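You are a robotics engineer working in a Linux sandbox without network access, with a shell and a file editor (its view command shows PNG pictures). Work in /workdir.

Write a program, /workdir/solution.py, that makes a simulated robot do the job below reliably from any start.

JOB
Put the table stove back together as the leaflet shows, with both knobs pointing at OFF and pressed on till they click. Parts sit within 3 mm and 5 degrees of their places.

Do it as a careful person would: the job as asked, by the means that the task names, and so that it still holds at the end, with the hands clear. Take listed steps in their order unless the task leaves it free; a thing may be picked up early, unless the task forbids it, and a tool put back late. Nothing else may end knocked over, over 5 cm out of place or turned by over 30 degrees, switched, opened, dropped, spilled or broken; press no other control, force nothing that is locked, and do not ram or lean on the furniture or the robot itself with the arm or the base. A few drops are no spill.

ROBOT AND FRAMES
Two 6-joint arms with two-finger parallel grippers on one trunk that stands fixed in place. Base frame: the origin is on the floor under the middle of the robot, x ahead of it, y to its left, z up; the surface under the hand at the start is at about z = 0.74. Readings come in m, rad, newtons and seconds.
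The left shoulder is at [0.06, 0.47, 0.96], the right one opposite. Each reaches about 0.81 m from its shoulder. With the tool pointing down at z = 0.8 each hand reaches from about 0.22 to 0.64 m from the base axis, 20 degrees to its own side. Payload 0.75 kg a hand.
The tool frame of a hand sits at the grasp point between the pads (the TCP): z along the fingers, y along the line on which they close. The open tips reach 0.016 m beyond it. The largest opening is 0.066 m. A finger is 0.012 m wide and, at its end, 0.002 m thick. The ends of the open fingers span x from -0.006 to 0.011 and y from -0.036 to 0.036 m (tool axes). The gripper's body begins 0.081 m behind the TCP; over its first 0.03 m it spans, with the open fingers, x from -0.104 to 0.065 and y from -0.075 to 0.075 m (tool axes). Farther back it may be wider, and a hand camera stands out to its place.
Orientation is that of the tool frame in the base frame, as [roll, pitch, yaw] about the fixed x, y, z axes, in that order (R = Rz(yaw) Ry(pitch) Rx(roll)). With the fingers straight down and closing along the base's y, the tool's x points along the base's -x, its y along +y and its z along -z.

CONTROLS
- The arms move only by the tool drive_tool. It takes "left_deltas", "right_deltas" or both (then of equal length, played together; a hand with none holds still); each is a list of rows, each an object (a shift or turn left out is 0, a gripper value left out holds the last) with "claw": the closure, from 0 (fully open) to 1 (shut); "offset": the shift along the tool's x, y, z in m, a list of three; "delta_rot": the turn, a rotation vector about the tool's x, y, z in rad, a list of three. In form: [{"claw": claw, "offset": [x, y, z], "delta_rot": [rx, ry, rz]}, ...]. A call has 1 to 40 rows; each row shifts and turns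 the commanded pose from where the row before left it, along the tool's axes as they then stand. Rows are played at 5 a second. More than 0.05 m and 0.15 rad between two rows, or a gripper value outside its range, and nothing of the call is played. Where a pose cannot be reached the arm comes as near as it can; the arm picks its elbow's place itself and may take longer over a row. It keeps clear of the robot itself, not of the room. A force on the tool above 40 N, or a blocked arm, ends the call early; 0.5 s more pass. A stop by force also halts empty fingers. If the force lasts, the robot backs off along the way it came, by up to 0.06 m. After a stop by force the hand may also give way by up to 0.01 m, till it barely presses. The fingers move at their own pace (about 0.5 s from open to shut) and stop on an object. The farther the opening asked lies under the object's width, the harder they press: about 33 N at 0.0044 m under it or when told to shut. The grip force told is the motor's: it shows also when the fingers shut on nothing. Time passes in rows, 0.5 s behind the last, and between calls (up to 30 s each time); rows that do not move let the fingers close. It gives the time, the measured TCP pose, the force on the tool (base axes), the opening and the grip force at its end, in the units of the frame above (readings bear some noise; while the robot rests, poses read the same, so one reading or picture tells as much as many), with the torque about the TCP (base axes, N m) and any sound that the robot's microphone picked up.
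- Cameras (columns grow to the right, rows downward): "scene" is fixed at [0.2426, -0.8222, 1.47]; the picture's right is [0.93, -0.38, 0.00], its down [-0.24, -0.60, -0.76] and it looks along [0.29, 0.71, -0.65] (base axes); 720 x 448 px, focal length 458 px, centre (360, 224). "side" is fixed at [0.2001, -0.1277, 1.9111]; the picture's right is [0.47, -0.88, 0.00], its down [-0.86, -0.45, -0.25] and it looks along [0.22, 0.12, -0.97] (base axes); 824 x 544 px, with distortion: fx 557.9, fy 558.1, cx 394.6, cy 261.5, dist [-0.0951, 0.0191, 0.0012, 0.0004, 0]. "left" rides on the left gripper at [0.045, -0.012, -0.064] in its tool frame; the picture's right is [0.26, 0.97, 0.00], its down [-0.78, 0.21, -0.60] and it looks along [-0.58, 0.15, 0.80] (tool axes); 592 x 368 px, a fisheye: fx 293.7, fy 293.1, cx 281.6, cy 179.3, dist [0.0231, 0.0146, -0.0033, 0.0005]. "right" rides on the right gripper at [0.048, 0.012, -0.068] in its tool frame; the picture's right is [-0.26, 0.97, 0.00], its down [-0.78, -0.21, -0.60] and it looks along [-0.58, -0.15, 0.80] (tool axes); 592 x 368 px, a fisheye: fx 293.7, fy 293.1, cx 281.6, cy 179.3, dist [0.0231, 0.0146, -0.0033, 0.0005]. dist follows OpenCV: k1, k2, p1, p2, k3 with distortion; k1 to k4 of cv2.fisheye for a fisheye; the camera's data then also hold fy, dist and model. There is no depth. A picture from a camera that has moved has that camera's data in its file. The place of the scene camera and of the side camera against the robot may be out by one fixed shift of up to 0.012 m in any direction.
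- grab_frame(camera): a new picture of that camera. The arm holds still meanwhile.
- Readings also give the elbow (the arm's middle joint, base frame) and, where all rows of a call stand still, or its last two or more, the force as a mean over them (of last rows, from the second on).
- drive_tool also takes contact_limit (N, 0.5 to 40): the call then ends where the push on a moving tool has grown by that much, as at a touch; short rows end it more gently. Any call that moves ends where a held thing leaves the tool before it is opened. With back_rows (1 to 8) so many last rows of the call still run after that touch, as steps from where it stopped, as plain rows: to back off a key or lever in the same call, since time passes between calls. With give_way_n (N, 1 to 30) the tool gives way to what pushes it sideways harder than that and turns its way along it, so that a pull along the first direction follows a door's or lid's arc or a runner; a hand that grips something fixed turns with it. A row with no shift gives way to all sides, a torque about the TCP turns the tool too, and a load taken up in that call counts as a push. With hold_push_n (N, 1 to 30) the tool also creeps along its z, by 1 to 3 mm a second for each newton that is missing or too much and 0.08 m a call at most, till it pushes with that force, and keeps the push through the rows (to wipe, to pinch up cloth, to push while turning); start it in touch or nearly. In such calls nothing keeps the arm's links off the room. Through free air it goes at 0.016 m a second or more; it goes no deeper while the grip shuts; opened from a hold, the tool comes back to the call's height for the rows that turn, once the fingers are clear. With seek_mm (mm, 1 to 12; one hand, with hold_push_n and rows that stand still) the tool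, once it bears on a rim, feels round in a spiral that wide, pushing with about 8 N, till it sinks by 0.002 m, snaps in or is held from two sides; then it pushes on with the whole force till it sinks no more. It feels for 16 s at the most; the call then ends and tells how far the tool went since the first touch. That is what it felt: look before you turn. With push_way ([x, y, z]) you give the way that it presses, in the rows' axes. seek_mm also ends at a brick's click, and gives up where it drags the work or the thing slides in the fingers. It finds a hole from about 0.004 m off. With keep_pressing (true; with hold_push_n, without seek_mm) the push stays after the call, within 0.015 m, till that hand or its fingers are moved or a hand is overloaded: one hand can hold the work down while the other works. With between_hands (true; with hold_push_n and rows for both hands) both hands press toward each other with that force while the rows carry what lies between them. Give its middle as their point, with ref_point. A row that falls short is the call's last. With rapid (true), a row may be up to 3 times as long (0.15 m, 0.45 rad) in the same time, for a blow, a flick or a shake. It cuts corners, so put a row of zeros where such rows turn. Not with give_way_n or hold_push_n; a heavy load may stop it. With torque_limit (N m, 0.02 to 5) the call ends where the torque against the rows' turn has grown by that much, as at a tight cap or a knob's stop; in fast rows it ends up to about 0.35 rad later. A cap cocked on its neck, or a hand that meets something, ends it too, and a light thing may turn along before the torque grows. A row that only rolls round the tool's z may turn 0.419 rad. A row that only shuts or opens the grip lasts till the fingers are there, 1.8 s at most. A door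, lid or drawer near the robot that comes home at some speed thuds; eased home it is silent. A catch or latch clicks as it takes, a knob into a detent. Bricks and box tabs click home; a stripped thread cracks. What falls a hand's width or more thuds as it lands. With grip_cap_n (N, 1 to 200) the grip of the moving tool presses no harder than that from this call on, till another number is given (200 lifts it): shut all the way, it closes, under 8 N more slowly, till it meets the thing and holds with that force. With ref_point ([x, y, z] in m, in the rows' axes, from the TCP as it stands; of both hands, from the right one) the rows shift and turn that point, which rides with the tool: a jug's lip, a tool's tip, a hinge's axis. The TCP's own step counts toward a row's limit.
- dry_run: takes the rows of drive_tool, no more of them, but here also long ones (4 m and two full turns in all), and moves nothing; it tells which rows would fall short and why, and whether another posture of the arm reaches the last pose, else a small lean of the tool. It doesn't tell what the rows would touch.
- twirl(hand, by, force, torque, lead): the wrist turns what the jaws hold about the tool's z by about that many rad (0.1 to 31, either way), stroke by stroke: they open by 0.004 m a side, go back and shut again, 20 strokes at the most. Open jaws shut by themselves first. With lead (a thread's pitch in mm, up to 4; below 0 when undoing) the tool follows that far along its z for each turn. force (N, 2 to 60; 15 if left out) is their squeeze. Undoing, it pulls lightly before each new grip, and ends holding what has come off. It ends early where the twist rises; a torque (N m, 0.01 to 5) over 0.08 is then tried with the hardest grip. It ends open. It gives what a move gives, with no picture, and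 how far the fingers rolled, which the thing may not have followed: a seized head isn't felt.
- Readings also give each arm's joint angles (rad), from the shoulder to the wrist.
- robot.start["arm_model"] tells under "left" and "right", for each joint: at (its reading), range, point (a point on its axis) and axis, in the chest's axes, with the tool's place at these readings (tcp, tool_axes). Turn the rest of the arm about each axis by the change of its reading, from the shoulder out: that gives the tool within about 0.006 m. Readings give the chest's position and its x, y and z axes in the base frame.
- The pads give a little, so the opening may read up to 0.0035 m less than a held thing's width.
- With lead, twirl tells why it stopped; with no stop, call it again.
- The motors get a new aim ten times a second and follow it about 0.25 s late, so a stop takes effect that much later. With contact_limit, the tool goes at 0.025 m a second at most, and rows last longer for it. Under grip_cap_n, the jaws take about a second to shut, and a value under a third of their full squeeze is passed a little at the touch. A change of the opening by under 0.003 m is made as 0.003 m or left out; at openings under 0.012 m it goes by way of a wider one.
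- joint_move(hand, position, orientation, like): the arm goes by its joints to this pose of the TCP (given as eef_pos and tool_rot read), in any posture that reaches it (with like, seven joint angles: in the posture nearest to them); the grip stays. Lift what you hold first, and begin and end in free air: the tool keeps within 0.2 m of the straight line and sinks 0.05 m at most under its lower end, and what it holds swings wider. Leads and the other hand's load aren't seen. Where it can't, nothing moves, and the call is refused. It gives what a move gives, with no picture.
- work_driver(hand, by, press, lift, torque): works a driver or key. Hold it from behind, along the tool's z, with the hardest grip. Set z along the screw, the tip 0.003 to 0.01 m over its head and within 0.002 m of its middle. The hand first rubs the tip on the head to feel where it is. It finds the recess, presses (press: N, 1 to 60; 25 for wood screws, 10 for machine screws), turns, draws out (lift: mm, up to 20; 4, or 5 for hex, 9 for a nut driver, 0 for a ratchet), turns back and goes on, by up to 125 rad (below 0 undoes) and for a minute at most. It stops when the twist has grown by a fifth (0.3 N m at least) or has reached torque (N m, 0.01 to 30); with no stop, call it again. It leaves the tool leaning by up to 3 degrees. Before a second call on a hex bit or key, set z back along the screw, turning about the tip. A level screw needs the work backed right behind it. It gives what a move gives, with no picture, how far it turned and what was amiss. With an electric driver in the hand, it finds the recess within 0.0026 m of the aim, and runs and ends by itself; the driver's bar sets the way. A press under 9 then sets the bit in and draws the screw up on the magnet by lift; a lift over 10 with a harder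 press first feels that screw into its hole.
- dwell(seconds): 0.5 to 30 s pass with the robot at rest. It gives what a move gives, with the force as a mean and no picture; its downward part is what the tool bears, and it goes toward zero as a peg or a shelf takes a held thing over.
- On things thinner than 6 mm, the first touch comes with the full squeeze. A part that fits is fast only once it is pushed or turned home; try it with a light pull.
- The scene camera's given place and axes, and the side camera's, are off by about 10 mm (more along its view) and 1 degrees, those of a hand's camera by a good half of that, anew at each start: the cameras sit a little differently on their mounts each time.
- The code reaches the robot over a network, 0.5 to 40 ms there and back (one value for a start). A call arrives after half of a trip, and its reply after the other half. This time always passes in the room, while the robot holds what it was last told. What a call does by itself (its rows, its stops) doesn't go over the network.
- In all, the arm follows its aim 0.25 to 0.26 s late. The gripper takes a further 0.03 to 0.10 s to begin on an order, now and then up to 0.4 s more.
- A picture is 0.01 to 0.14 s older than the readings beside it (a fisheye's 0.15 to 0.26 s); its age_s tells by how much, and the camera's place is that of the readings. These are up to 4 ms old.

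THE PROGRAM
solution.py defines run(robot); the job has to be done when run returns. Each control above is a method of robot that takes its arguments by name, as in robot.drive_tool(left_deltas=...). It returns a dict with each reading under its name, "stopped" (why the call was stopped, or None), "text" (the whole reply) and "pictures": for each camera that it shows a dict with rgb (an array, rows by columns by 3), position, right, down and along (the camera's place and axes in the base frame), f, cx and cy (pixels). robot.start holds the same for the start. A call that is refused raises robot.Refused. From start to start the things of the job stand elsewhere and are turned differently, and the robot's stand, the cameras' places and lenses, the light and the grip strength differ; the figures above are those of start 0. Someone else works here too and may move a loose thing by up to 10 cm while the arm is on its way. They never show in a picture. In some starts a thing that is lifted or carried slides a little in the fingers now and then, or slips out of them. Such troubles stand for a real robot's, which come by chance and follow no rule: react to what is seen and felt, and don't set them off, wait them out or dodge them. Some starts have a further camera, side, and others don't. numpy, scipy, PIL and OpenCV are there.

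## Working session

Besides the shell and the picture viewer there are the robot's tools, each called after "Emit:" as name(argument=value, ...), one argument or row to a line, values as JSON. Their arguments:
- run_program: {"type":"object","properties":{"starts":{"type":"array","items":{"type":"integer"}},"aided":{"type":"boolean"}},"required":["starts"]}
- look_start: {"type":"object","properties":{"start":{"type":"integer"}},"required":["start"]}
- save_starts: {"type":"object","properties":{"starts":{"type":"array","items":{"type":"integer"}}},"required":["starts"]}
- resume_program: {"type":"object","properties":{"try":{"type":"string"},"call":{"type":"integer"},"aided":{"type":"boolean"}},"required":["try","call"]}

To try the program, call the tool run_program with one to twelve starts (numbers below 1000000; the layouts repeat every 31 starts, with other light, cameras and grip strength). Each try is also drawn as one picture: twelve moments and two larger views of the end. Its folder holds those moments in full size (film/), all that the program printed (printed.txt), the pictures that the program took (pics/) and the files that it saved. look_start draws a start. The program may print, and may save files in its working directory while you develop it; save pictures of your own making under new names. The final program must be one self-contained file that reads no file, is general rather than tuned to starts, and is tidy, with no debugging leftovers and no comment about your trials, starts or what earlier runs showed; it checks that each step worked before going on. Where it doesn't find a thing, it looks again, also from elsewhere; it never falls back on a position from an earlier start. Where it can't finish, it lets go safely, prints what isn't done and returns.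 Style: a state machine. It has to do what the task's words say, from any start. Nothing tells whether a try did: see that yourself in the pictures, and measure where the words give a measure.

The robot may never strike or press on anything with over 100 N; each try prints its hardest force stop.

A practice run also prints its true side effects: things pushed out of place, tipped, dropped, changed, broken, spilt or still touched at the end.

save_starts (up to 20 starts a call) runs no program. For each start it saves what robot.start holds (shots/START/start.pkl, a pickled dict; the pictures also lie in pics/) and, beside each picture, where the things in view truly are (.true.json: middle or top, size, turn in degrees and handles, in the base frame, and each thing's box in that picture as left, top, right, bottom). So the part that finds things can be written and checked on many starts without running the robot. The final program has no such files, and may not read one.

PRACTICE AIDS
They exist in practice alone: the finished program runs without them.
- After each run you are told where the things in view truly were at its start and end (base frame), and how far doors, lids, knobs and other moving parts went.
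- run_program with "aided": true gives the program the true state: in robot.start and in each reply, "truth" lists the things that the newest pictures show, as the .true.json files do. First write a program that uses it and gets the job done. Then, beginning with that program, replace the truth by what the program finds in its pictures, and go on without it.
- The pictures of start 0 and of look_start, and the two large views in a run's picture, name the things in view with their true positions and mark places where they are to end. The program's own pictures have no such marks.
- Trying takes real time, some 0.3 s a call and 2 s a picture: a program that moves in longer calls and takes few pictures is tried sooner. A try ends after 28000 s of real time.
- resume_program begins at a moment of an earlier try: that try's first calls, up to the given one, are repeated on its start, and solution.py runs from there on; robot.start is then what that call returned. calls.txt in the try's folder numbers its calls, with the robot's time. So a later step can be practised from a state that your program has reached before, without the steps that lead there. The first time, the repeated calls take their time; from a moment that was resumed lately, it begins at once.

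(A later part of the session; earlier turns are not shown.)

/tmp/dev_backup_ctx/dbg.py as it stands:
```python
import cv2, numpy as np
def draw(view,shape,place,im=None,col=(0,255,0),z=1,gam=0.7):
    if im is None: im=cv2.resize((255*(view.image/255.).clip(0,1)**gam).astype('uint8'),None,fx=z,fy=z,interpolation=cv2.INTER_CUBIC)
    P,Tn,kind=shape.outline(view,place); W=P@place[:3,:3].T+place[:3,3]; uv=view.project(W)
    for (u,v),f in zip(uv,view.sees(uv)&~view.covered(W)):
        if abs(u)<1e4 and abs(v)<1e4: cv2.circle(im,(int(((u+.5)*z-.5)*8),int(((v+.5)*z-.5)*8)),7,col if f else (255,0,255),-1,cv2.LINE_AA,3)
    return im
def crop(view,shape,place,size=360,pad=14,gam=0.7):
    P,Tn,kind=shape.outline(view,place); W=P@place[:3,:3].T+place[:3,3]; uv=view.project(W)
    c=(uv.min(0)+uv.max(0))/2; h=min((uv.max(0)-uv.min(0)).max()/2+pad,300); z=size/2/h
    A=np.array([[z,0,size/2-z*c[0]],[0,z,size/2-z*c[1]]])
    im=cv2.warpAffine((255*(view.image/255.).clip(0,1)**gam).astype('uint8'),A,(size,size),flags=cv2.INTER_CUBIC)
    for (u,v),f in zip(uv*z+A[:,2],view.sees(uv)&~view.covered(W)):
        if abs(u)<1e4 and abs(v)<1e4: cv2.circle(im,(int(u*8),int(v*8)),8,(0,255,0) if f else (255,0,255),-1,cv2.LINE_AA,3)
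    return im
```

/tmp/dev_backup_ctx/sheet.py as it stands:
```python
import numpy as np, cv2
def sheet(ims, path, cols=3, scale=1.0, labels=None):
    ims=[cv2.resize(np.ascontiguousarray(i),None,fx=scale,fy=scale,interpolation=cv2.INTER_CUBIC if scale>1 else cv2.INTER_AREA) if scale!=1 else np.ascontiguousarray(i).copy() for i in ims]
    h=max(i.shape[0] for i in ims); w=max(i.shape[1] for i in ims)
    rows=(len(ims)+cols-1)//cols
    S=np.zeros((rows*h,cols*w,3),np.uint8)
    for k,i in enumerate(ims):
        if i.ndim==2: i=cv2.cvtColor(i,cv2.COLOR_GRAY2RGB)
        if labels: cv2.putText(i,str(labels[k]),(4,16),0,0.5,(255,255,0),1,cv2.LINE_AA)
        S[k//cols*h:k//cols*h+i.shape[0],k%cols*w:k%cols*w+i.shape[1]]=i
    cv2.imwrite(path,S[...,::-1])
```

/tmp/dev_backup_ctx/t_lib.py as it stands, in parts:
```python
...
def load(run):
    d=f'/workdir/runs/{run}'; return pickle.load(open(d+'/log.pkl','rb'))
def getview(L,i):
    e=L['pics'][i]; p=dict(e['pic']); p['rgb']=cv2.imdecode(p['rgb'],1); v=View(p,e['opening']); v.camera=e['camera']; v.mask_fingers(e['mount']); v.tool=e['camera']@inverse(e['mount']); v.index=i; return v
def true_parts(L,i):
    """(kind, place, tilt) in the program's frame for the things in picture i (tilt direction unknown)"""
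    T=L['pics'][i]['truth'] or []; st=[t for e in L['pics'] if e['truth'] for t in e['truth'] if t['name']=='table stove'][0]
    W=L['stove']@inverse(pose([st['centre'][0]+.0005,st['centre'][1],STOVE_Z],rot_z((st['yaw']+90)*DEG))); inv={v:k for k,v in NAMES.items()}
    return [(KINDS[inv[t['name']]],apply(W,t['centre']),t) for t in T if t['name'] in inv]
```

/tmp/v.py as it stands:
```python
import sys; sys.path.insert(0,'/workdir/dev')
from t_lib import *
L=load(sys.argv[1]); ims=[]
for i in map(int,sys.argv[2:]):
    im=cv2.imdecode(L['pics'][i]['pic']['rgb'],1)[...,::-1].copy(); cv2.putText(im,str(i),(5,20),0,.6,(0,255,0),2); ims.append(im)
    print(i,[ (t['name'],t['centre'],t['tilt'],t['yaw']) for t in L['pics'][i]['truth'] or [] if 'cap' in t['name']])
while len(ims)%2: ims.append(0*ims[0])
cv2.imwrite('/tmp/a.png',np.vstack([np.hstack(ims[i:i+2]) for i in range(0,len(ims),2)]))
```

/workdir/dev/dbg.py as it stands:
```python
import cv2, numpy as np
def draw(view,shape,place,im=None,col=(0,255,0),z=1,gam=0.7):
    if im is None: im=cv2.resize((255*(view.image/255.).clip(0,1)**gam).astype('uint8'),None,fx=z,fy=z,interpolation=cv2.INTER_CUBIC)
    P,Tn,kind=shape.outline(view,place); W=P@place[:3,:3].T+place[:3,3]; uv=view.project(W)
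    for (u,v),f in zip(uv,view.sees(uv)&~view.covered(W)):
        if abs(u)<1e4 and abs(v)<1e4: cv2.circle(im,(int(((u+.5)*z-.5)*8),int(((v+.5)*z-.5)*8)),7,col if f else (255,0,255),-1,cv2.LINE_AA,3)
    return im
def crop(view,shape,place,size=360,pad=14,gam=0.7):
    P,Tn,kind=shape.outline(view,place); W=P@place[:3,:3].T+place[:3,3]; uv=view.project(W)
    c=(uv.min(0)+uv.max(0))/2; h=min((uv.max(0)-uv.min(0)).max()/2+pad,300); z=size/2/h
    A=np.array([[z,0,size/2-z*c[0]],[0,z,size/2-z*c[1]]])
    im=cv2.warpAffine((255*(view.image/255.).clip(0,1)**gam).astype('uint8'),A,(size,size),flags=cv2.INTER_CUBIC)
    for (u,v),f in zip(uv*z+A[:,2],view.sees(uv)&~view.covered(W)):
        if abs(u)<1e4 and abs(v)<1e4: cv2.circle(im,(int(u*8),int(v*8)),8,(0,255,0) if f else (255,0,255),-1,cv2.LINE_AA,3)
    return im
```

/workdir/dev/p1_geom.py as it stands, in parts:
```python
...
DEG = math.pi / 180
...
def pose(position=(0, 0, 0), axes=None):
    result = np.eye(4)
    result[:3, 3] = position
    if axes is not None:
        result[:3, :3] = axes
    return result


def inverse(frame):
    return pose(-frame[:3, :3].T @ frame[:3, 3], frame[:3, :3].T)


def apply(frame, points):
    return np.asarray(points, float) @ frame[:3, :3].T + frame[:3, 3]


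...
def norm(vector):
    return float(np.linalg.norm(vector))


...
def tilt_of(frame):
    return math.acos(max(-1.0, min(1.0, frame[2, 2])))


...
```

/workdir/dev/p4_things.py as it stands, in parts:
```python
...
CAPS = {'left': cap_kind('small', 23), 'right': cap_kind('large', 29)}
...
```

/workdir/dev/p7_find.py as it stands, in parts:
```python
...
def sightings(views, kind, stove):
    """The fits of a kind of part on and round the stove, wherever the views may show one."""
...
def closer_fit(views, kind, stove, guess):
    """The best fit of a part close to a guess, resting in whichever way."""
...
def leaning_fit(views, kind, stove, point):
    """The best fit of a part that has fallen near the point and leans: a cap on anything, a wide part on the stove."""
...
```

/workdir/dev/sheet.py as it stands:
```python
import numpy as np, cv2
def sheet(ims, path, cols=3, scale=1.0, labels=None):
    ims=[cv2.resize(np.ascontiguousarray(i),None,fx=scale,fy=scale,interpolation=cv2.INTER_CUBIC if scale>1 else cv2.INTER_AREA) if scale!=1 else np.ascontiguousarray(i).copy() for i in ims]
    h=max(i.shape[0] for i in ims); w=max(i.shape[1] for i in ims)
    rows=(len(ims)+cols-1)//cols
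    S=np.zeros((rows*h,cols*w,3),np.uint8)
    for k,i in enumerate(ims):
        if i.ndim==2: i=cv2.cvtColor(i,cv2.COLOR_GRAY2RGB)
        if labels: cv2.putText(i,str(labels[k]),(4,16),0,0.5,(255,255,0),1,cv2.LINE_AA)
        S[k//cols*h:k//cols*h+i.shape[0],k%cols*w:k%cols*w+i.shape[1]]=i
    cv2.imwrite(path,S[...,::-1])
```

```bash
cd /workdir/runs; for s in 13 3 5; do echo == $s; awk '/LEANED/{f=1} f' 043_start$s/notes.txt | grep -E 'LEANED|adopt|pre |spigot|plan|PLAN|closed|load|after|TROUBLE' | cut -c1-150 | sed 's/  */ /g'; done
```

```text
== 13
 524 p48 LEANED
 539 p50 adopt left small cap s0.68 q0.75/108 at [-142.8 97.2 -47.7] tilt 59
 539 p50 plan left cost 1.36 lean 29>25 final False
 560 p51 pre left small cap s0.59 q0.71/52 at [-143.1 97. -48.5] tilt 59 moved [-0.3 -0.2 -0.8]
 560 p51 spigot 5.61
 560 p51 plan left cost 1.82 lean 14>63 final False
 573 p51 closed 44.5 33 [0.7 0. 1.1]
 579 p52 load w 44.5 q0.74/32 [ -0.4 1.8 -0.2 -13.1 10.1] TRUE [ 2.3 0.7 -0.3] tilt 121 yaw -154 z 26
 595 p53 load w 44.5 q0.77/33 [ 0.3 -0.4 1.6 -0.6 -0.4] TRUE [ 2.3 -0.2 0.9] tilt 73 yaw 63 z 26
 606 p54 spigot 0.07
 606 p54 after q0.06/3 [-6.9 -8.4 -0.8] tilt 71.3 yaw 80.1 TRUE [ 4. 20. -15.] tilt 0 yaw 36 z 0
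 622 p56 adopt left small cap s0.82 q0.90/133 at [-69.3 190.5 6.5] tilt 1
 622 p56 plan left cost 0.38 lean 20>20 final True
 632 p57 pre left small cap s0.78 q0.94/68 at [-69. 190.2 6.1] tilt 1 moved [ 0.3 -0.3 -0.4]
 632 p57 spigot 0.40
 632 p57 plan left cost 0.41 lean 20>20 final True
 644 p57 closed 44.5 33 [ 0.7 0.7 -0.2]
 649 p58 load w 44.5 q0.88/51 [ 1.4 -0.2 0.7 2.6 -17.1] TRUE [ 1.4 -0.1 0.7] tilt 0 yaw 36 z 44
 653 p59 load w 44.5 q0.83/48 [ 0. 0. -0.2 -1.6 -9.7] TRUE [ 0.7 -0.5 0.7] tilt 1 yaw 36 z 37
 672 p60 spigot 0.37
 672 p60 after q0.95/62 [ 0.2 0.6 -0.6] tilt 1.2 yaw -30.3 TRUE [ 0.8 0.6 -0. ] tilt 0 yaw 35 z 11
 672 p60 plan right cost 0.36 lean 20>40 final False
 687 p61 pre right large cap s0.56 q0.69/48 at [-207.3 -84.3 -53.9] tilt 1 moved [ 0. -0.1 0.3]
 687 p61 spigot 0.27
 687 p61 plan right cost 0.36 lean 20>40 final False
 700 p61 closed 56.8 33 [ 0.8 -0.1 0.3]
 704 p62 load w 56.8 q0.58/34 [-0.4 0. 0.1 0.9 -2.3] TRUE [0.9 0.4 1.2] tilt 1 yaw 0 z -17
 712 p63 load w 56.8 q0.93/55 [ 0.5 -0.7 0.7 -2.8 -6.3] TRUE [-0.6 1. 0.6] tilt 60 yaw 124 z -35
 726 p64 spigot 0.39
 726 p64 after q0.90/64 [ 1.9 0. -2.4] tilt 55.6 yaw 179.3 TRUE [ 0.9 0.2 -2.4] tilt 56 yaw 122 z -78
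 726 p64 LEANED
 744 p66 adopt right large cap s0.71 q0.80/112 at [-145.7 -84.4 -44.1] tilt 56
 744 p66 plan right cost 1.33 lean 26>25 final False
 762 p67 pre right large cap s0.68 q0.82/59 at [-145.9 -84.8 -45.4] tilt 55 moved [-0.3 -0.4 -1.3]
 762 p67 spigot 0.36
 762 p67 plan right cost 1.34 lean 25>25 final False
 776 p67 closed 56.8 32 [-0.8 0.2 -0.5]
 782 p68 load w 56.8 q0.69/41 [ -0.8 -0.6 0.2 -14.8 28.3] TRUE [0.2 1.2 1.1] tilt 57 yaw 123 z 23
 787 p69 load w 56.8 q0.71/42 [ 0.9 0.7 -0.5 -9.7 -8.5] TRUE [1.2 1.5 2.2] tilt 55 yaw 61 z 30
 815 p70 spigot 0.74
 815 p70 after q0.18/13 [ -6.5 -10.6 2.8] tilt 54.9 yaw 120.3 TRUE [ 10. -23. -17.] tilt 0 yaw 53 z 0
 830 p72 adopt right large cap s0.81 q0.90/131 at [ -63.2 -193.3 6.3] tilt 0
 830 p72 plan right cost 0.41 lean 20>20 final True
 841 p73 pre right large cap s0.74 q0.90/64 at [ -63.2 -193.7 6.6] tilt 1 moved [ 0. -0.4 0.3]
 841 p73 spigot 0.35
 841 p73 plan right cost 0.40 lean 20>20 final True
 849 p73 closed 56.8 33 [-0.8 0.3 -0.2]
 854 p74 load w 56.8 q0.88/51 [ 0.4 0.1 0.3 -5. -4.2] TRUE [1.3 1.1 0.2] tilt 0 yaw 53 z 43
 858 p75 load w 56.4 q0.80/49 [ 0.4 0. -4. 1.9 9.7] TRUE [0.9 1.6 0.6] tilt 2 yaw 66 z 31
 872 p76 spigot 0.35
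 872 p76 after q0.90/53 [ 0.8 0.4 -0.7] tilt 0.8 yaw 40.0 TRUE [ 0.8 1.4 -0. ] tilt 0 yaw 66 z 11
== 3
 564 p48 LEANED
 604 p54 adopt left small cap s0.62 q0.75/56 at [-148. 139.1 -60.8] tilt 18
 604 p54 plan left cost 0.70 lean 17>35 final True
 614 p55 pre left small cap s0.44 q0.53/38 at [-147.4 137.3 -61.4] tilt 16 moved [ 0.6 -1.8 -0.6]
 614 p55 spigot 7.08
 614 p55 plan left cost 1.94 lean 29>63 final False
 627 p55 closed 44.7 26 [-0.3 0.5 0.7]
 633 p56 load w 44.7 q0.10/4 [ 0.1 -0.1 0.6 1.3 1.6] TRUE [ 2.2 -0.1 -0.9] tilt 133 yaw 106 z 23
 643 p57 load w 44.7 q0.42/17 [ -4.4 0.2 -1.3 -41.2 -5. ] TRUE [ 2.8 -4.4 3. ] tilt 38 yaw -22 z 36
 654 p58 spigot 1.95
 654 p58 after q0.21/11 [-0.7 2.9 1.4] tilt 73.7 yaw 80.4 TRUE [ 1. -5. -15.] tilt 0 yaw -19 z 0
 671 p60 adopt left small cap s0.82 q0.90/133 at [-71.6 165. 6.5] tilt 1
 671 p60 plan left cost 0.45 lean 20>20 final True
 680 p61 pre left small cap s0.77 q0.93/66 at [-71.8 165.2 6.4] tilt 1 moved [-0.3 0.2 -0.1]
 680 p61 spigot 0.50
 680 p61 plan left cost 0.45 lean 20>20 final True
 692 p61 closed 44.7 26 [-0.3 -0.5 0.8]
 696 p62 load w 44.7 q0.80/43 [ 0.6 0.2 0.7 0.9 -9.5] TRUE [ 1.3 -0.7 0.8] tilt 1 yaw -19 z 43
 701 p63 load w 44.7 q0.72/39 [ -0.3 0.1 -0.6 -0.4 -10.7] TRUE [ 0.9 -0.6 0.2] tilt 0 yaw -39 z 36
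 714 p64 spigot 0.42
 714 p64 after q0.89/63 [ 0.5 0.9 -0.6] tilt 0.9 yaw -40.1 TRUE [ 0.8 0.6 -0. ] tilt 0 yaw -40 z 11
 714 p64 plan right cost 0.28 lean 20>37 final False
 729 p65 pre right large cap s0.65 q0.79/56 at [-195.8 -90.6 -53. ] tilt 1 moved [ 0. -0.3 -0.2]
 729 p65 spigot 0.38
 729 p65 plan right cost 0.28 lean 20>37 final False
 738 p65 closed 57.0 26 [0.1 0.6 0.8]
 743 p66 load w 57.0 q0.59/33 [ 1.1 -0.2 0.8 -3.2 -2.8] TRUE [1.5 0.6 0.4] tilt 0 yaw 0 z -15
 751 p67 load w 57.0 q0.79/45 [ 1.2 -0.2 -1.1 0.3 -18.5] TRUE [-0.7 0.9 0.6] tilt 57 yaw 147 z -42
 777 p68 spigot 0.34
 777 p68 after q0.25/18 [-5.8 4.2 1.2] tilt 56.5 yaw 179.1 TRUE [-12.8 1.3 -10.6] tilt 0 yaw 137 z -60
 777 p68 LEANED
 794 p70 adopt right large cap s0.75 q0.82/121 at [-161.6 -89.5 -53.6] tilt 1
 794 p70 plan right cost 0.41 lean 25>25 final True
 808 p71 pre right large cap s0.67 q0.82/58 at [-161.2 -89.1 -53.4] tilt 1 moved [0.4 0.4 0.2]
 808 p71 spigot 0.43
 808 p71 plan right cost 0.42 lean 25>25 final True
 818 p71 closed 56.7 26 [-0.3 0.5 0.8]
 823 p72 load w 56.7 q0.75/43 [-0. 0. 0.8 5. -4.9] TRUE [0.4 0.4 0.3] tilt 0 yaw 137 z 44
 830 p73 load w 56.7 q0.74/42 [-0.4 -0.4 -0.3 1.8 -1.6] TRUE [ 0.9 0.2 -0.2] tilt 0 yaw -174 z 33
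 850 p74 spigot 0.35
 850 p74 after q0.83/60 [ 1. -0.2 -0.8] tilt 0.6 yaw 29.9 TRUE [ 0.8 0.4 -0. ] tilt 0 yaw -174 z 11
== 5
 461 p41 LEANED
 501 p47 adopt left small cap s0.68 q0.81/61 at [-149.1 129.9 -55.2] tilt 28
 501 p47 plan left cost 1.11 lean 22>50 final True
 512 p48 pre left small cap s0.61 q0.73/54 at [-146.4 127.5 -57.3] tilt 26 moved [ 2.8 -2.4 -2.2]
 512 p48 spigot 0.87
 512 p48 plan left cost 1.06 lean 19>45 final True
 525 p48 closed 44.6 32 [-0. 0.6 0.6]
 531 p49 load w 44.5 q0.33/18 [ 0.3 -0.2 -1.4 8.2 23.9] TRUE [ 0.5 -0.5 2.2] tilt 50 yaw -126 z 19
 538 p50 load w 44.5 q0.28/15 [ 0.7 0.1 -1.2 4.9 25.9] TRUE [-0. -0.4 0.6] tilt 24 yaw -117 z 21
 555 p51 spigot 0.36
 555 p51 after q0.63/46 [-1. -0.9 0.1] tilt 0.1 yaw -0.0 TRUE [-0.2 -1.4 -0. ] tilt 0 yaw -117 z 11
 555 p51 plan right cost 0.33 lean 20>20 final True
 571 p52 pre right large cap s0.70 q0.85/60 at [-196.1 -90.3 -52.9] tilt 1 moved [-0.5 0.1 0.5]
 571 p52 plan right cost 2.34 lean 45>63 final False
 590 p53 pre right large cap s0.57 q0.73/38 at [-196.2 -90. -46.9] tilt 180 moved [-0.1 0.3 -0.4]
 590 p53 plan right cost 2.14 lean 45>63 final False
 603 p53 closed 56.4 32 [-0.1 -0.8 0.4]
 607 p54 load w 56.4 q0.87/34 [ -0.4 0.5 -0.1 -14.5 20. ] TRUE [ 1. 0.5 -5.8] tilt 0 yaw 0 z -13
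 618 p55 load w 56.4 q1.00/39 [-0.5 0. -1.6 7.3 -8. ] TRUE [7.1 0.5 0.5] tilt 106 yaw -171 z 30
 631 p56 spigot 0.08
 631 p56 after q0.12/6 [-9.1 -5. -2.8] tilt 73.3 yaw -179.9 TRUE [-20. 3. -20.7] tilt 180 yaw -155 z 0
 648 p58 adopt right large cap s0.81 q0.90/131 at [ -92.7 -167.5 1.8] tilt 1
 648 p58 plan right cost 0.72 lean 15>35 final False
 658 p59 pre right large cap s0.62 q0.76/53 at [ -92.8 -167.8 2.4] tilt 0 moved [-0.1 -0.4 0.6]
 658 p59 spigot 8.53
 658 p59 plan right cost 0.69 lean 15>35 final False
 670 p59 closed 56.6 32 [ 1.5 1. -1.5]
 674 p60 load w 56.6 q1.00/42 [ 0.2 0.3 -0. 1.2 -3.5] TRUE [ 1.5 -0.1 -1.6] tilt 179 yaw -155 z 42
 686 p61 load w 56.6 q0.95/41 [-1.7 -0.2 -0.5 -5.4 5. ] TRUE [ 1.5 0.6 -1.7] tilt 130 yaw -8 z -25
 712 p62 after q0.62/32 [-5.4 -4. 1.2] tilt 131.1 yaw 179.5 TRUE [ 7. 0.4 -13.7] tilt 163 yaw -9 z -71
 712 p62 LEANED
 1067 p113 adopt right large cap s0.55 q0.60/89 at [-151.4 -90. -59.3] tilt 17
 1067 p113 plan right cost 0.55 lean 18>35 final True
 1076 p114 pre right large cap s0.52 q0.62/45 at [-151.8 -89.8 -58.9] tilt 17 moved [-0.5 0.2 0.4]
 1076 p114 spigot 7.90
 1076 p114 plan right cost 1.95 lean 23>68 final False
 1090 p114 closed 56.4 33 [ 0.1 -0.4 1.3]
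 1096 p115 load w 56.4 q0.26/11 [ 1.2 -1. 0.8 6.2 -10.2] TRUE [ 3.3 1.1 -2.3] tilt 133 yaw -7 z 17
 1107 p116 load w 56.4 q0.36/16 [-2.3 -1.8 0. 5.1 1.1] TRUE [ 1.5 -1.7 -0.1] tilt 42 yaw 177 z 41
 1120 p117 spigot 1.32
 1120 p117 after q0.10/5 [-7.7 -7.1 0.6] tilt 73.4 yaw 168.0 TRUE [ -1. 0. -20.7] tilt 0 yaw 178 z 0
 1137 p119 adopt right large cap s0.83 q0.91/133 at [ -73.9 -170.3 6.3] tilt 1
 1137 p119 plan right cost 0.44 lean 20>20 final True
 1148 p120 pre right large cap s0.79 q0.96/68 at [ -74.2 -170.2 6.6] tilt 0 moved [-0.3 0. 0.3]
 1148 p120 spigot 0.29
 1148 p120 plan right cost 0.42 lean 20>20 final True
 1156 p120 closed 56.8 32 [-0.1 -0.1 1.2]
 1160 p121 load w 56.8 q0.93/54 [ 0.1 0.4 0.3 3. -0.7] TRUE [1. 0.5 0.1] tilt 0 yaw 178 z 41
 1165 p122 load w 56.8 q0.95/55 [-0.1 -0. -0. 0.6 -0.8] TRUE [ 1.5 -0.4 0.4] tilt 1 yaw 178 z 31
 1179 p123 spigot 0.27
 1179 p123 after q0.97/68 [ 1.2 -1. -0.4] tilt 0.2 yaw 30.0 TRUE [ 0.8 -0.6 -0. ] tilt 0 yaw 179 z 11
```

```bash
cd /workdir/runs; for s in 8; do echo == $s; awk '/approach left small cap/{f=1} f' 043_start$s/notes.txt | grep -E 'LEANED|adopt|pre |spigot|plan|PLAN|closed|load|after|TROUBLE' | cut -c1-150 | sed 's/  */ /g'; done
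```

```text
== 8
 409 p37 plan left cost 0.32 lean 20>20 final True
 425 p38 pre left small cap s0.77 q0.93/67 at [-187.2 98.2 -55.2] tilt 1 moved [ 0.7 -0.3 -1.2]
 425 p38 plan left cost 2.26 lean 45>63 final False
 442 p39 pre left small cap s0.67 q0.87/45 at [-187.1 98.4 -48.7] tilt 179 moved [0.1 0.1 0. ]
 442 p39 plan left cost 2.07 lean 45>63 final False
 456 p39 closed 44.6 33 [ 0.6 -0.8 0.3]
 460 p40 load w 44.6 q1.00/38 [ 0.3 0. -0.3 -2.2 7.4] TRUE [ 1. -0.8 -4.2] tilt 1 yaw 17 z -14
 471 p41 load w 44.6 q0.92/35 [ 0.1 1.6 -1.5 -2.5 -1.4] TRUE [6.7 2.5 0.3] tilt 107 yaw 177 z 26
 484 p42 spigot 0.21
 484 p42 after q0.15/8 [-7.9 -5.8 -3.1] tilt 71.2 yaw -170.4 TRUE [-17. -1. -15.] tilt 180 yaw 147 z 0
 500 p44 adopt left small cap s0.80 q0.88/130 at [-90. 169.1 1.4] tilt 1
 500 p44 plan left cost 0.79 lean 20>35 final False
 510 p45 pre left small cap s0.60 q0.72/52 at [-90.2 169.6 1.9] tilt 0 moved [-0.2 0.4 0.5]
 510 p45 spigot 5.58
 510 p45 plan left cost 0.75 lean 20>35 final False
 516 p45 closed 44.4 33 [-0.4 0.1 -0.3]
 520 p46 load w 44.4 q0.97/39 [-2.2 -0.1 -0.2 0.9 -1.7] TRUE [ 0.7 -0.5 -0.8] tilt 179 yaw 146 z 46
 530 p47 load w 44.4 q0.95/38 [-0.5 2.2 -0.5 1.7 2.9] TRUE [ 0.9 1.4 -0.3] tilt 126 yaw 4 z -25
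 553 p48 after q0.58/30 [-3. 0.6 -0.9] tilt 123.5 yaw -179.8 TRUE [ 7.9 -1.5 -11.9] tilt 164 yaw 12 z -71
 553 p48 LEANED
```

```bash
cd /workdir/dev; export OMP_NUM_THREADS=1; python /tmp/v.py 043_start8 48 49 50 51 52 53
```

```text
48 [('small burner cap', [0.417, 0.097, 0.752], 164, -78.0), ('large burner cap', [0.365, -0.09, 0.755], 0, -90.0)]
49 [('small burner cap', [0.417, 0.097, 0.752], 164, -78.0), ('large burner cap', [0.365, -0.09, 0.755], 0, -90.0)]
50 [('small burner cap', [0.417, 0.097, 0.752], 164, -78.0), ('large burner cap', [0.365, -0.09, 0.755], 0, -90.0)]
51 [('small burner cap', [0.417, 0.097, 0.752], 164, -78.0), ('large burner cap', [0.365, -0.09, 0.755], 0, -90.0)]
52 [('small burner cap', [0.417, 0.097, 0.752], 164, -78.0), ('large burner cap', [0.365, -0.09, 0.755], 0, -90.0)]
53 [('small burner cap', [0.417, 0.097, 0.752], 164, -78.0), ('large burner cap', [0.365, -0.09, 0.755], 0, -90.0)]
```

View /tmp/a.png

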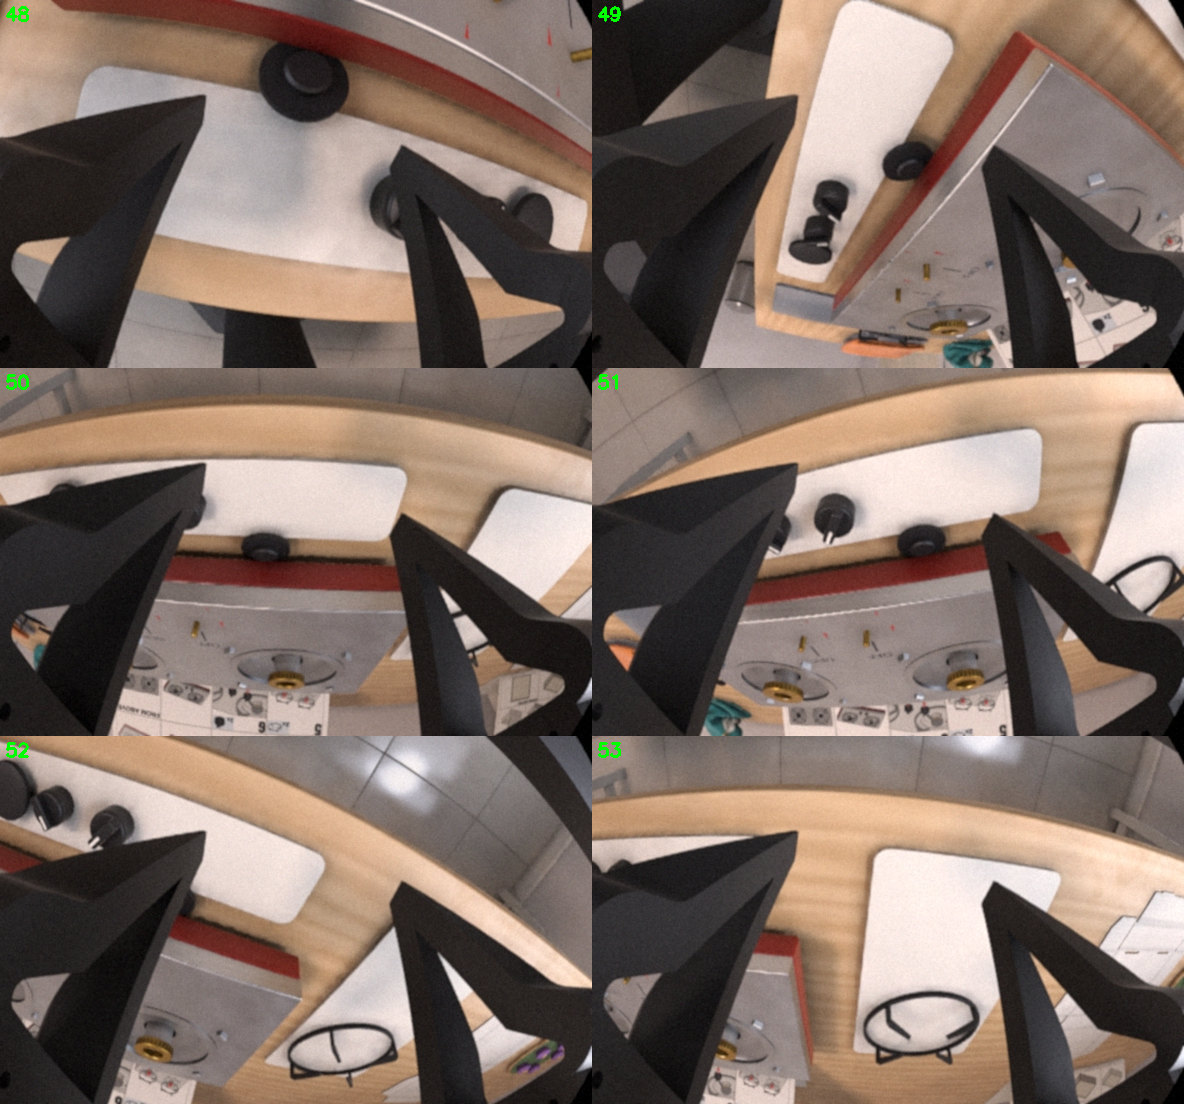

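```bash
cd /workdir/dev; export OMP_NUM_THREADS=1; cat > t_edge5.py <<'EOF'
from t_lib import *
import t_lib; t_lib.note=lambda *a,**k:None
ims=[]
for run,side,n0 in (('043_start8','left',48),('043_start5','right',62),('043_start3','left',48),('043_start5','left',41)):
  L=load(run); kind=CAPS[side]; stove=L['pics'][n0]['stove']; c,t=[(c,t) for k,c,t in true_parts(L,n0) if k is kind][0]
  print(run,apply(inverse(stove),c)*1000,t['tilt'])
  for pair in ((n0,),(n0+1,n0+2),(n0+2,n0+3),(n0+3,n0+4)):
    views=[getview(L,i) for i in pair]
    F=sightings(views,kind,stove)+[leaning_fit(views,kind,stove,c-[.04,0,0])]
    f=closer_fit(views,kind,stove,pose(c-kind.middle))
    print(pair,[(round(float(f.score),2),round(norm(apply(f.place,kind.middle)-c)*1000),round(tilt_of(f.place)/DEG)) for f in F],f'near truth {f.score:.2f} {f.quality:.2f}',(apply(f.place,kind.middle)-c)*1000,round(tilt_of(f.place)/DEG))
    if len(pair)==1 or pair[0]==n0+1:
        for v in views: ims.append(crop(v,kind.shape,f.place,300,12))
cv2.imwrite('/tmp/a.png',np.vstack([np.hstack(ims[i:i+3]) for i in range(0,len(ims),3)])[...,::-1])
EOF
python t_edge5.py
```

```text
043_start8 [-143.5   97.   -56. ] 164
(48,) [(0.52, 6, 18), (0.55, 199, 7), (0.44, 81, 31)] near truth 0.51 0.61 [-1.5 -2.  -5.1] 18
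(49, 50) [(0.25, 88, 57)] near truth 0.52 0.59 [-0.4 -0.3 -5.8] 14
(50, 51) [(0.25, 90, 28)] near truth 0.58 0.63 [-0.3 -0.4 -6. ] 15
(51, 52) [(0.32, 83, 73)] near truth 0.46 0.54 [-3.4 -1.  -2.5] 17
043_start5 [-149.5  -90.   -54. ] 163
(62,) [(0.4, 2, 19), (0.42, 35, 62)] near truth 0.46 0.62 [-0.1  0.4 -1.9] 19
(63, 64) [(0.49, 5, 15), (0.29, 80, 73)] near truth 0.49 0.54 [-1.9 -0.3 -4.8] 15
(64, 65) [(0.5, 5, 16), (0.48, 5, 16), (0.19, 114, 41)] near truth 0.50 0.55 [-1.9 -0.1 -5. ] 17
(65, 66) [(0.48, 6, 16), (0.51, 5, 16), (0.29, 63, 17)] near truth 0.53 0.60 [-2.   0.1 -4.5] 16
043_start3 [-145.5  137.   -56. ] 163
(48,) [(0.5, 5, 17), (0.4, 217, 25), (0.42, 97, 75)] near truth 0.49 0.61 [-1.7 -1.  -5.4] 13
(49, 50) [(0.47, 4, 12), (0.48, 4, 10)] near truth 0.48 0.61 [-0.2  0.2 -3.5] 10
(50, 51) [(0.42, 187, 23), (0.32, 121, 28)] near truth 0.47 0.56 [-2.5  0.5 -3.2] 14
(51, 52) [(0.38, 188, 28), (0.36, 115, 75)] near truth 0.60 0.67 [-3.1  0.5 -2.7] 15
043_start5 [-145.5  127.   -57. ] 26
(41,) [(0.67, 2, 24), (0.55, 220, 6), (0.61, 119, 60)] near truth 0.67 0.81 [-0.4 -1.1 -1.2] 24
(42, 43) [(0.54, 15, 33)] near truth 0.54 0.62 [-0.4  1.6  1. ] 24
(43, 44) [(0.56, 217, 16), (0.29, 110, 36)] near truth 0.58 0.66 [1.9 0.4 4. ] 33
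(44, 45) [(0.56, 217, 16), (0.43, 174, 25), (0.38, 106, 75)] near truth 0.56 0.66 [-1.5  0.5  1.5] 25
```

View /tmp/a.png

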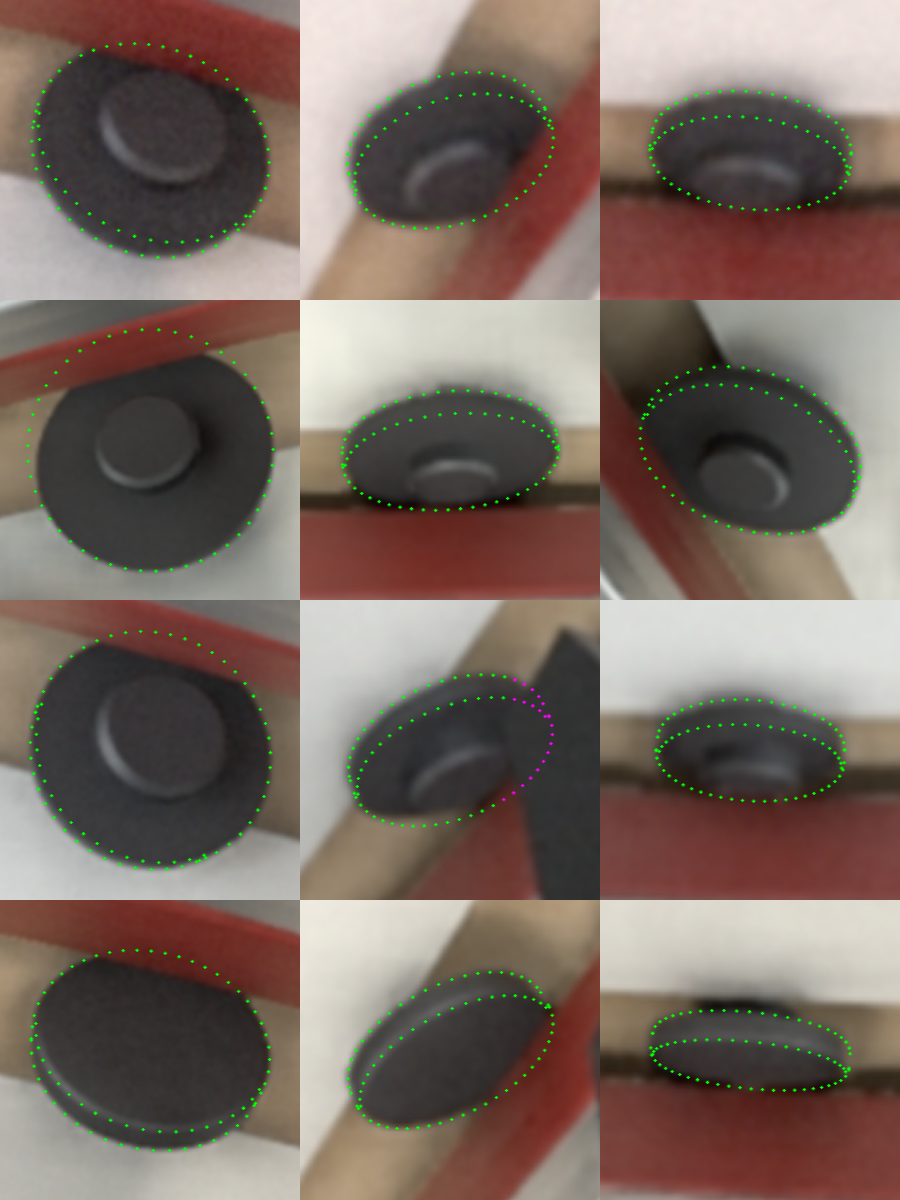

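```bash
cd /workdir/dev; ls -la; wc -l p*.py; cat mk.sh; ls /workdir
```

```text
total 158664
drwxr-xr-x 4 agent agent      4096 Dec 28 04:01 .
drwxr-xr-x 8 agent agent      4096 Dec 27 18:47 ..
-rw-r--r-- 1 agent agent      1675 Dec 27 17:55 base0.py
-rw-r--r-- 1 agent agent      1655 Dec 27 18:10 bundle.py
-rw-r--r-- 1 agent agent      1804 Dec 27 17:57 cam0.py
-rw-r--r-- 1 agent agent 161572382 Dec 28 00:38 caps.pkl
-rw-r--r-- 1 agent agent      1137 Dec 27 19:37 dbg.py
-rw-r--r-- 1 agent agent      1476 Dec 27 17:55 ex1.py
-rw-r--r-- 1 agent agent      1415 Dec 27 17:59 ex2.py
-rw-r--r-- 1 agent agent      1958 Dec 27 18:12 ex3.py
-rw-r--r-- 1 agent agent      1074 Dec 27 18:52 ex4.py
-rw-r--r-- 1 agent agent      1108 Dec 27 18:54 ex5.py
-rw-r--r-- 1 agent agent      3020 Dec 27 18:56 ex6.py
-rw-r--r-- 1 agent agent      6556 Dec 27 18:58 ex7.py
-rw-r--r-- 1 agent agent      2391 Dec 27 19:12 ex8.py
-rw-r--r-- 1 agent agent      3186 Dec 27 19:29 ex9.py
-rw-r--r-- 1 agent agent     87973 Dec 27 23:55 final_before_tidy.py
drwxr-xr-x 2 agent agent      4096 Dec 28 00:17 good_034
drwxr-xr-x 2 agent agent      4096 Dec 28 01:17 good_038
-rw-r--r-- 1 agent agent      1257 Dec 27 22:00 h1.py
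-rw-r--r-- 1 agent agent       404 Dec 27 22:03 h2.py
-rw-r--r-- 1 agent agent        20 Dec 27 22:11 h3.py
-rw-r--r-- 1 agent agent      3506 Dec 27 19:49 hooks.py
-rw-r--r-- 1 agent agent      3098 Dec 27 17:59 k0.py
-rw-r--r-- 1 agent agent      1423 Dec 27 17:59 kin0.py
-rwxr-xr-x 1 agent agent       326 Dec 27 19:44 mk.sh
-rw-r--r-- 1 agent agent     10425 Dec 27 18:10 mounts.pkl
-rw-r--r-- 1 agent agent     10425 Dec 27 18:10 mounts2.pkl
-rwxr-xr-x 1 agent agent       383 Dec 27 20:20 n.sh
-rw-r--r-- 1 agent agent       952 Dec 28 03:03 p0_head.py
-rw-r--r-- 1 agent agent      2627 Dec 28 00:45 p1_geom.py
-rw-r--r-- 1 agent agent      7612 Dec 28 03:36 p2_shape.py
-rw-r--r-- 1 agent agent     11558 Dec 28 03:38 p3_view.py
-rw-r--r-- 1 agent agent      2322 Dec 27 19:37 p4_old.py
-rw-r--r-- 1 agent agent     11489 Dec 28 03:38 p4_things.py
-rw-r--r-- 1 agent agent     10407 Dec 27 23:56 p5_arm.py
-rw-r--r-- 1 agent agent      4328 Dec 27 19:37 p6_old.py
-rw-r--r-- 1 agent agent     12730 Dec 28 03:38 p6_room.py
-rw-r--r-- 1 agent agent     12186 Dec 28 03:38 p7_find.py
-rw-r--r-- 1 agent agent     27924 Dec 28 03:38 p8_job.py
-rw-r--r-- 1 agent agent       380 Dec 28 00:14 sh.py
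-rw-r--r-- 1 agent agent       697 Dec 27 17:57 sheet.py
-rw-r--r-- 1 agent agent       834 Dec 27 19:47 show.py
-rw-r--r-- 1 agent agent    218106 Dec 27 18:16 stovefit.pkl
-rw-r--r-- 1 agent agent       791 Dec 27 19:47 t1.py
-rw-r--r-- 1 agent agent      1226 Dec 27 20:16 t2.py
-rw-r--r-- 1 agent agent      1471 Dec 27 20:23 t3.py
-rw-r--r-- 1 agent agent      1938 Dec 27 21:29 t_bowl.py
-rw-r--r-- 1 agent agent      1229 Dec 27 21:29 t_bowl2.py
-rw-r--r-- 1 agent agent      1900 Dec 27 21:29 t_bowl3.py
-rw-r--r-- 1 agent agent       551 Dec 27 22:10 t_c.py
-rw-r--r-- 1 agent agent      1478 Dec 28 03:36 t_c2.py
-rw-r--r-- 1 agent agent       613 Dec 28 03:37 t_c3.py
-rw-r--r-- 1 agent agent      1892 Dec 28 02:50 t_carve.py
-rw-r--r-- 1 agent agent      1055 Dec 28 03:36 t_cset.py
-rw-r--r-- 1 agent agent      1646 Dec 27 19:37 t_det.py
-rw-r--r-- 1 agent agent      1419 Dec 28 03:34 t_edge.py
-rw-r--r-- 1 agent agent       782 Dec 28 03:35 t_edge2.py
-rw-r--r-- 1 agent agent      1515 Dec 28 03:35 t_edge3.py
-rw-r--r-- 1 agent agent      1435 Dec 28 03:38 t_edge4.py
-rw-r--r-- 1 agent agent      1043 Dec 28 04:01 t_edge5.py
-rw-r--r-- 1 agent agent       881 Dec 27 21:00 t_end.py
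-rw-r--r-- 1 agent agent       963 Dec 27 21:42 t_far.py
-rw-r--r-- 1 agent agent      3599 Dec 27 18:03 t_fing.py
-rw-r--r-- 1 agent agent      2192 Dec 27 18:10 t_fing2.py
-rw-r--r-- 1 agent agent      1015 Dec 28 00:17 t_flip.py
-rw-r--r-- 1 agent agent       597 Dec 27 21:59 t_h2.py
-rw-r--r-- 1 agent agent      2774 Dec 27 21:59 t_hand.py
-rw-r--r-- 1 agent agent       996 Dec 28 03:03 t_k10.py
-rw-r--r-- 1 agent agent       790 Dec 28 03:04 t_k11.py
-rw-r--r-- 1 agent agent      2069 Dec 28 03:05 t_k12.py
-rw-r--r-- 1 agent agent      1035 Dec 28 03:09 t_k13.py
-rw-r--r-- 1 agent agent       901 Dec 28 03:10 t_k14.py
-rw-r--r-- 1 agent agent       537 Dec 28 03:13 t_k15.py
-rw-r--r-- 1 agent agent       486 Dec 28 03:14 t_k16.py
-rw-r--r-- 1 agent agent       643 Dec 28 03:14 t_k17.py
-rw-r--r-- 1 agent agent      1040 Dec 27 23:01 t_k2.py
-rw-r--r-- 1 agent agent       606 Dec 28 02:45 t_k3.py
-rw-r--r-- 1 agent agent      2160 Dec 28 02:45 t_k4.py
-rw-r--r-- 1 agent agent      3256 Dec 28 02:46 t_k5.py
-rw-r--r-- 1 agent agent       334 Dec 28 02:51 t_k6.py
-rw-r--r-- 1 agent agent       914 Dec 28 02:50 t_k7.py
-rw-r--r-- 1 agent agent       935 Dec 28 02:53 t_k8.py
-rw-r--r-- 1 agent agent      1103 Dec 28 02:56 t_k9.py
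-rw-r--r-- 1 agent agent      2910 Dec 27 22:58 t_kh.py
-rw-r--r-- 1 agent agent      1915 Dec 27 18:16 t_kin.py
-rw-r--r-- 1 agent agent      3291 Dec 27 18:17 t_kin2.py
-rw-r--r-- 1 agent agent      1086 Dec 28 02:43 t_kk.py
-rw-r--r-- 1 agent agent       613 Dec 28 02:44 t_kk2.py
-rw-r--r-- 1 agent agent       922 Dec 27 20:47 t_knob.py
-rw-r--r-- 1 agent agent      1485 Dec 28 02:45 t_kset.py
-rw-r--r-- 1 agent agent      1418 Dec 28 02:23 t_lean.py
-rw-r--r-- 1 agent agent      2679 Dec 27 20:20 t_lib.py
-rw-r--r-- 1 agent agent      1327 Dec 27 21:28 t_model.py
-rw-r--r-- 1 agent agent       674 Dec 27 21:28 t_model2.py
-rw-r--r-- 1 agent agent       726 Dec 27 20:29 t_plan.py
-rw-r--r-- 1 agent agent      1264 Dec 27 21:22 t_play.py
-rw-r--r-- 1 agent agent      1735 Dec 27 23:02 t_pre.py
-rw-r--r-- 1 agent agent       686 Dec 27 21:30 t_push.py
-rw-r--r-- 1 agent agent       719 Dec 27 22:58 t_r.py
-rw-r--r-- 1 agent agent       909 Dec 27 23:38 t_rel.py
-rw-r--r-- 1 agent agent      4153 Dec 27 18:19 t_shapes.py
-rw-r--r-- 1 agent agent       722 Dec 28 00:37 t_sp0.py
-rw-r--r-- 1 agent agent       864 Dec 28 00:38 t_sp1.py
-rw-r--r-- 1 agent agent      1660 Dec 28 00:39 t_sp2.py
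-rw-r--r-- 1 agent agent      2920 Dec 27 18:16 t_stove.py
-rw-r--r-- 1 agent agent      1277 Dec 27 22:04 t_sur.py
-rw-r--r-- 1 agent agent      1317 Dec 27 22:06 t_sur2.py
-rw-r--r-- 1 agent agent      5720 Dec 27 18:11 v0.py
-rw-r--r-- 1 agent agent      5434 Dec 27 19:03 x0.py
-rw-r--r-- 1 agent agent       766 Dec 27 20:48 x1.py
-rw-r--r-- 1 agent agent      1433 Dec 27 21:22 x2.py
-rw-r--r-- 1 agent agent       739 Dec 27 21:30 x3.py
-rw-r--r-- 1 agent agent      1021 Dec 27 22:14 x4.py
-rw-r--r-- 1 agent agent       485 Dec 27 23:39 x5.py
-rw-r--r-- 1 agent agent      1671 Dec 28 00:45 x6.py
-rw-r--r-- 1 agent agent      2424 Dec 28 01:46 x7.py
-rw-r--r-- 1 agent agent      1653 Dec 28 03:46 x8.py
    14 p0_head.py
   103 p1_geom.py
   124 p2_shape.py
   216 p3_view.py
    64 p4_old.py
   240 p4_things.py
   196 p5_arm.py
    81 p6_old.py
   223 p6_room.py
   208 p7_find.py
   548 p8_job.py
  2017 total
#!/bin/bash
# mk.sh dev | final [extra files]
cd /workdir/dev; M="p1_geom.py p2_shape.py p3_view.py p4_things.py p5_arm.py p6_room.py p7_find.py p8_job.py"
if [ "$1" = final ]; then cat p0_head.py $M | grep -v '#dbg$' > ../solution.py; else shift; cat $M hooks.py "$@" > ../solution.py; fi
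python -m py_compile ../solution.py
__pycache__
dev
pics
runs
shots
solution.py
start0
summ.py
summ.txt
summ2.py
```

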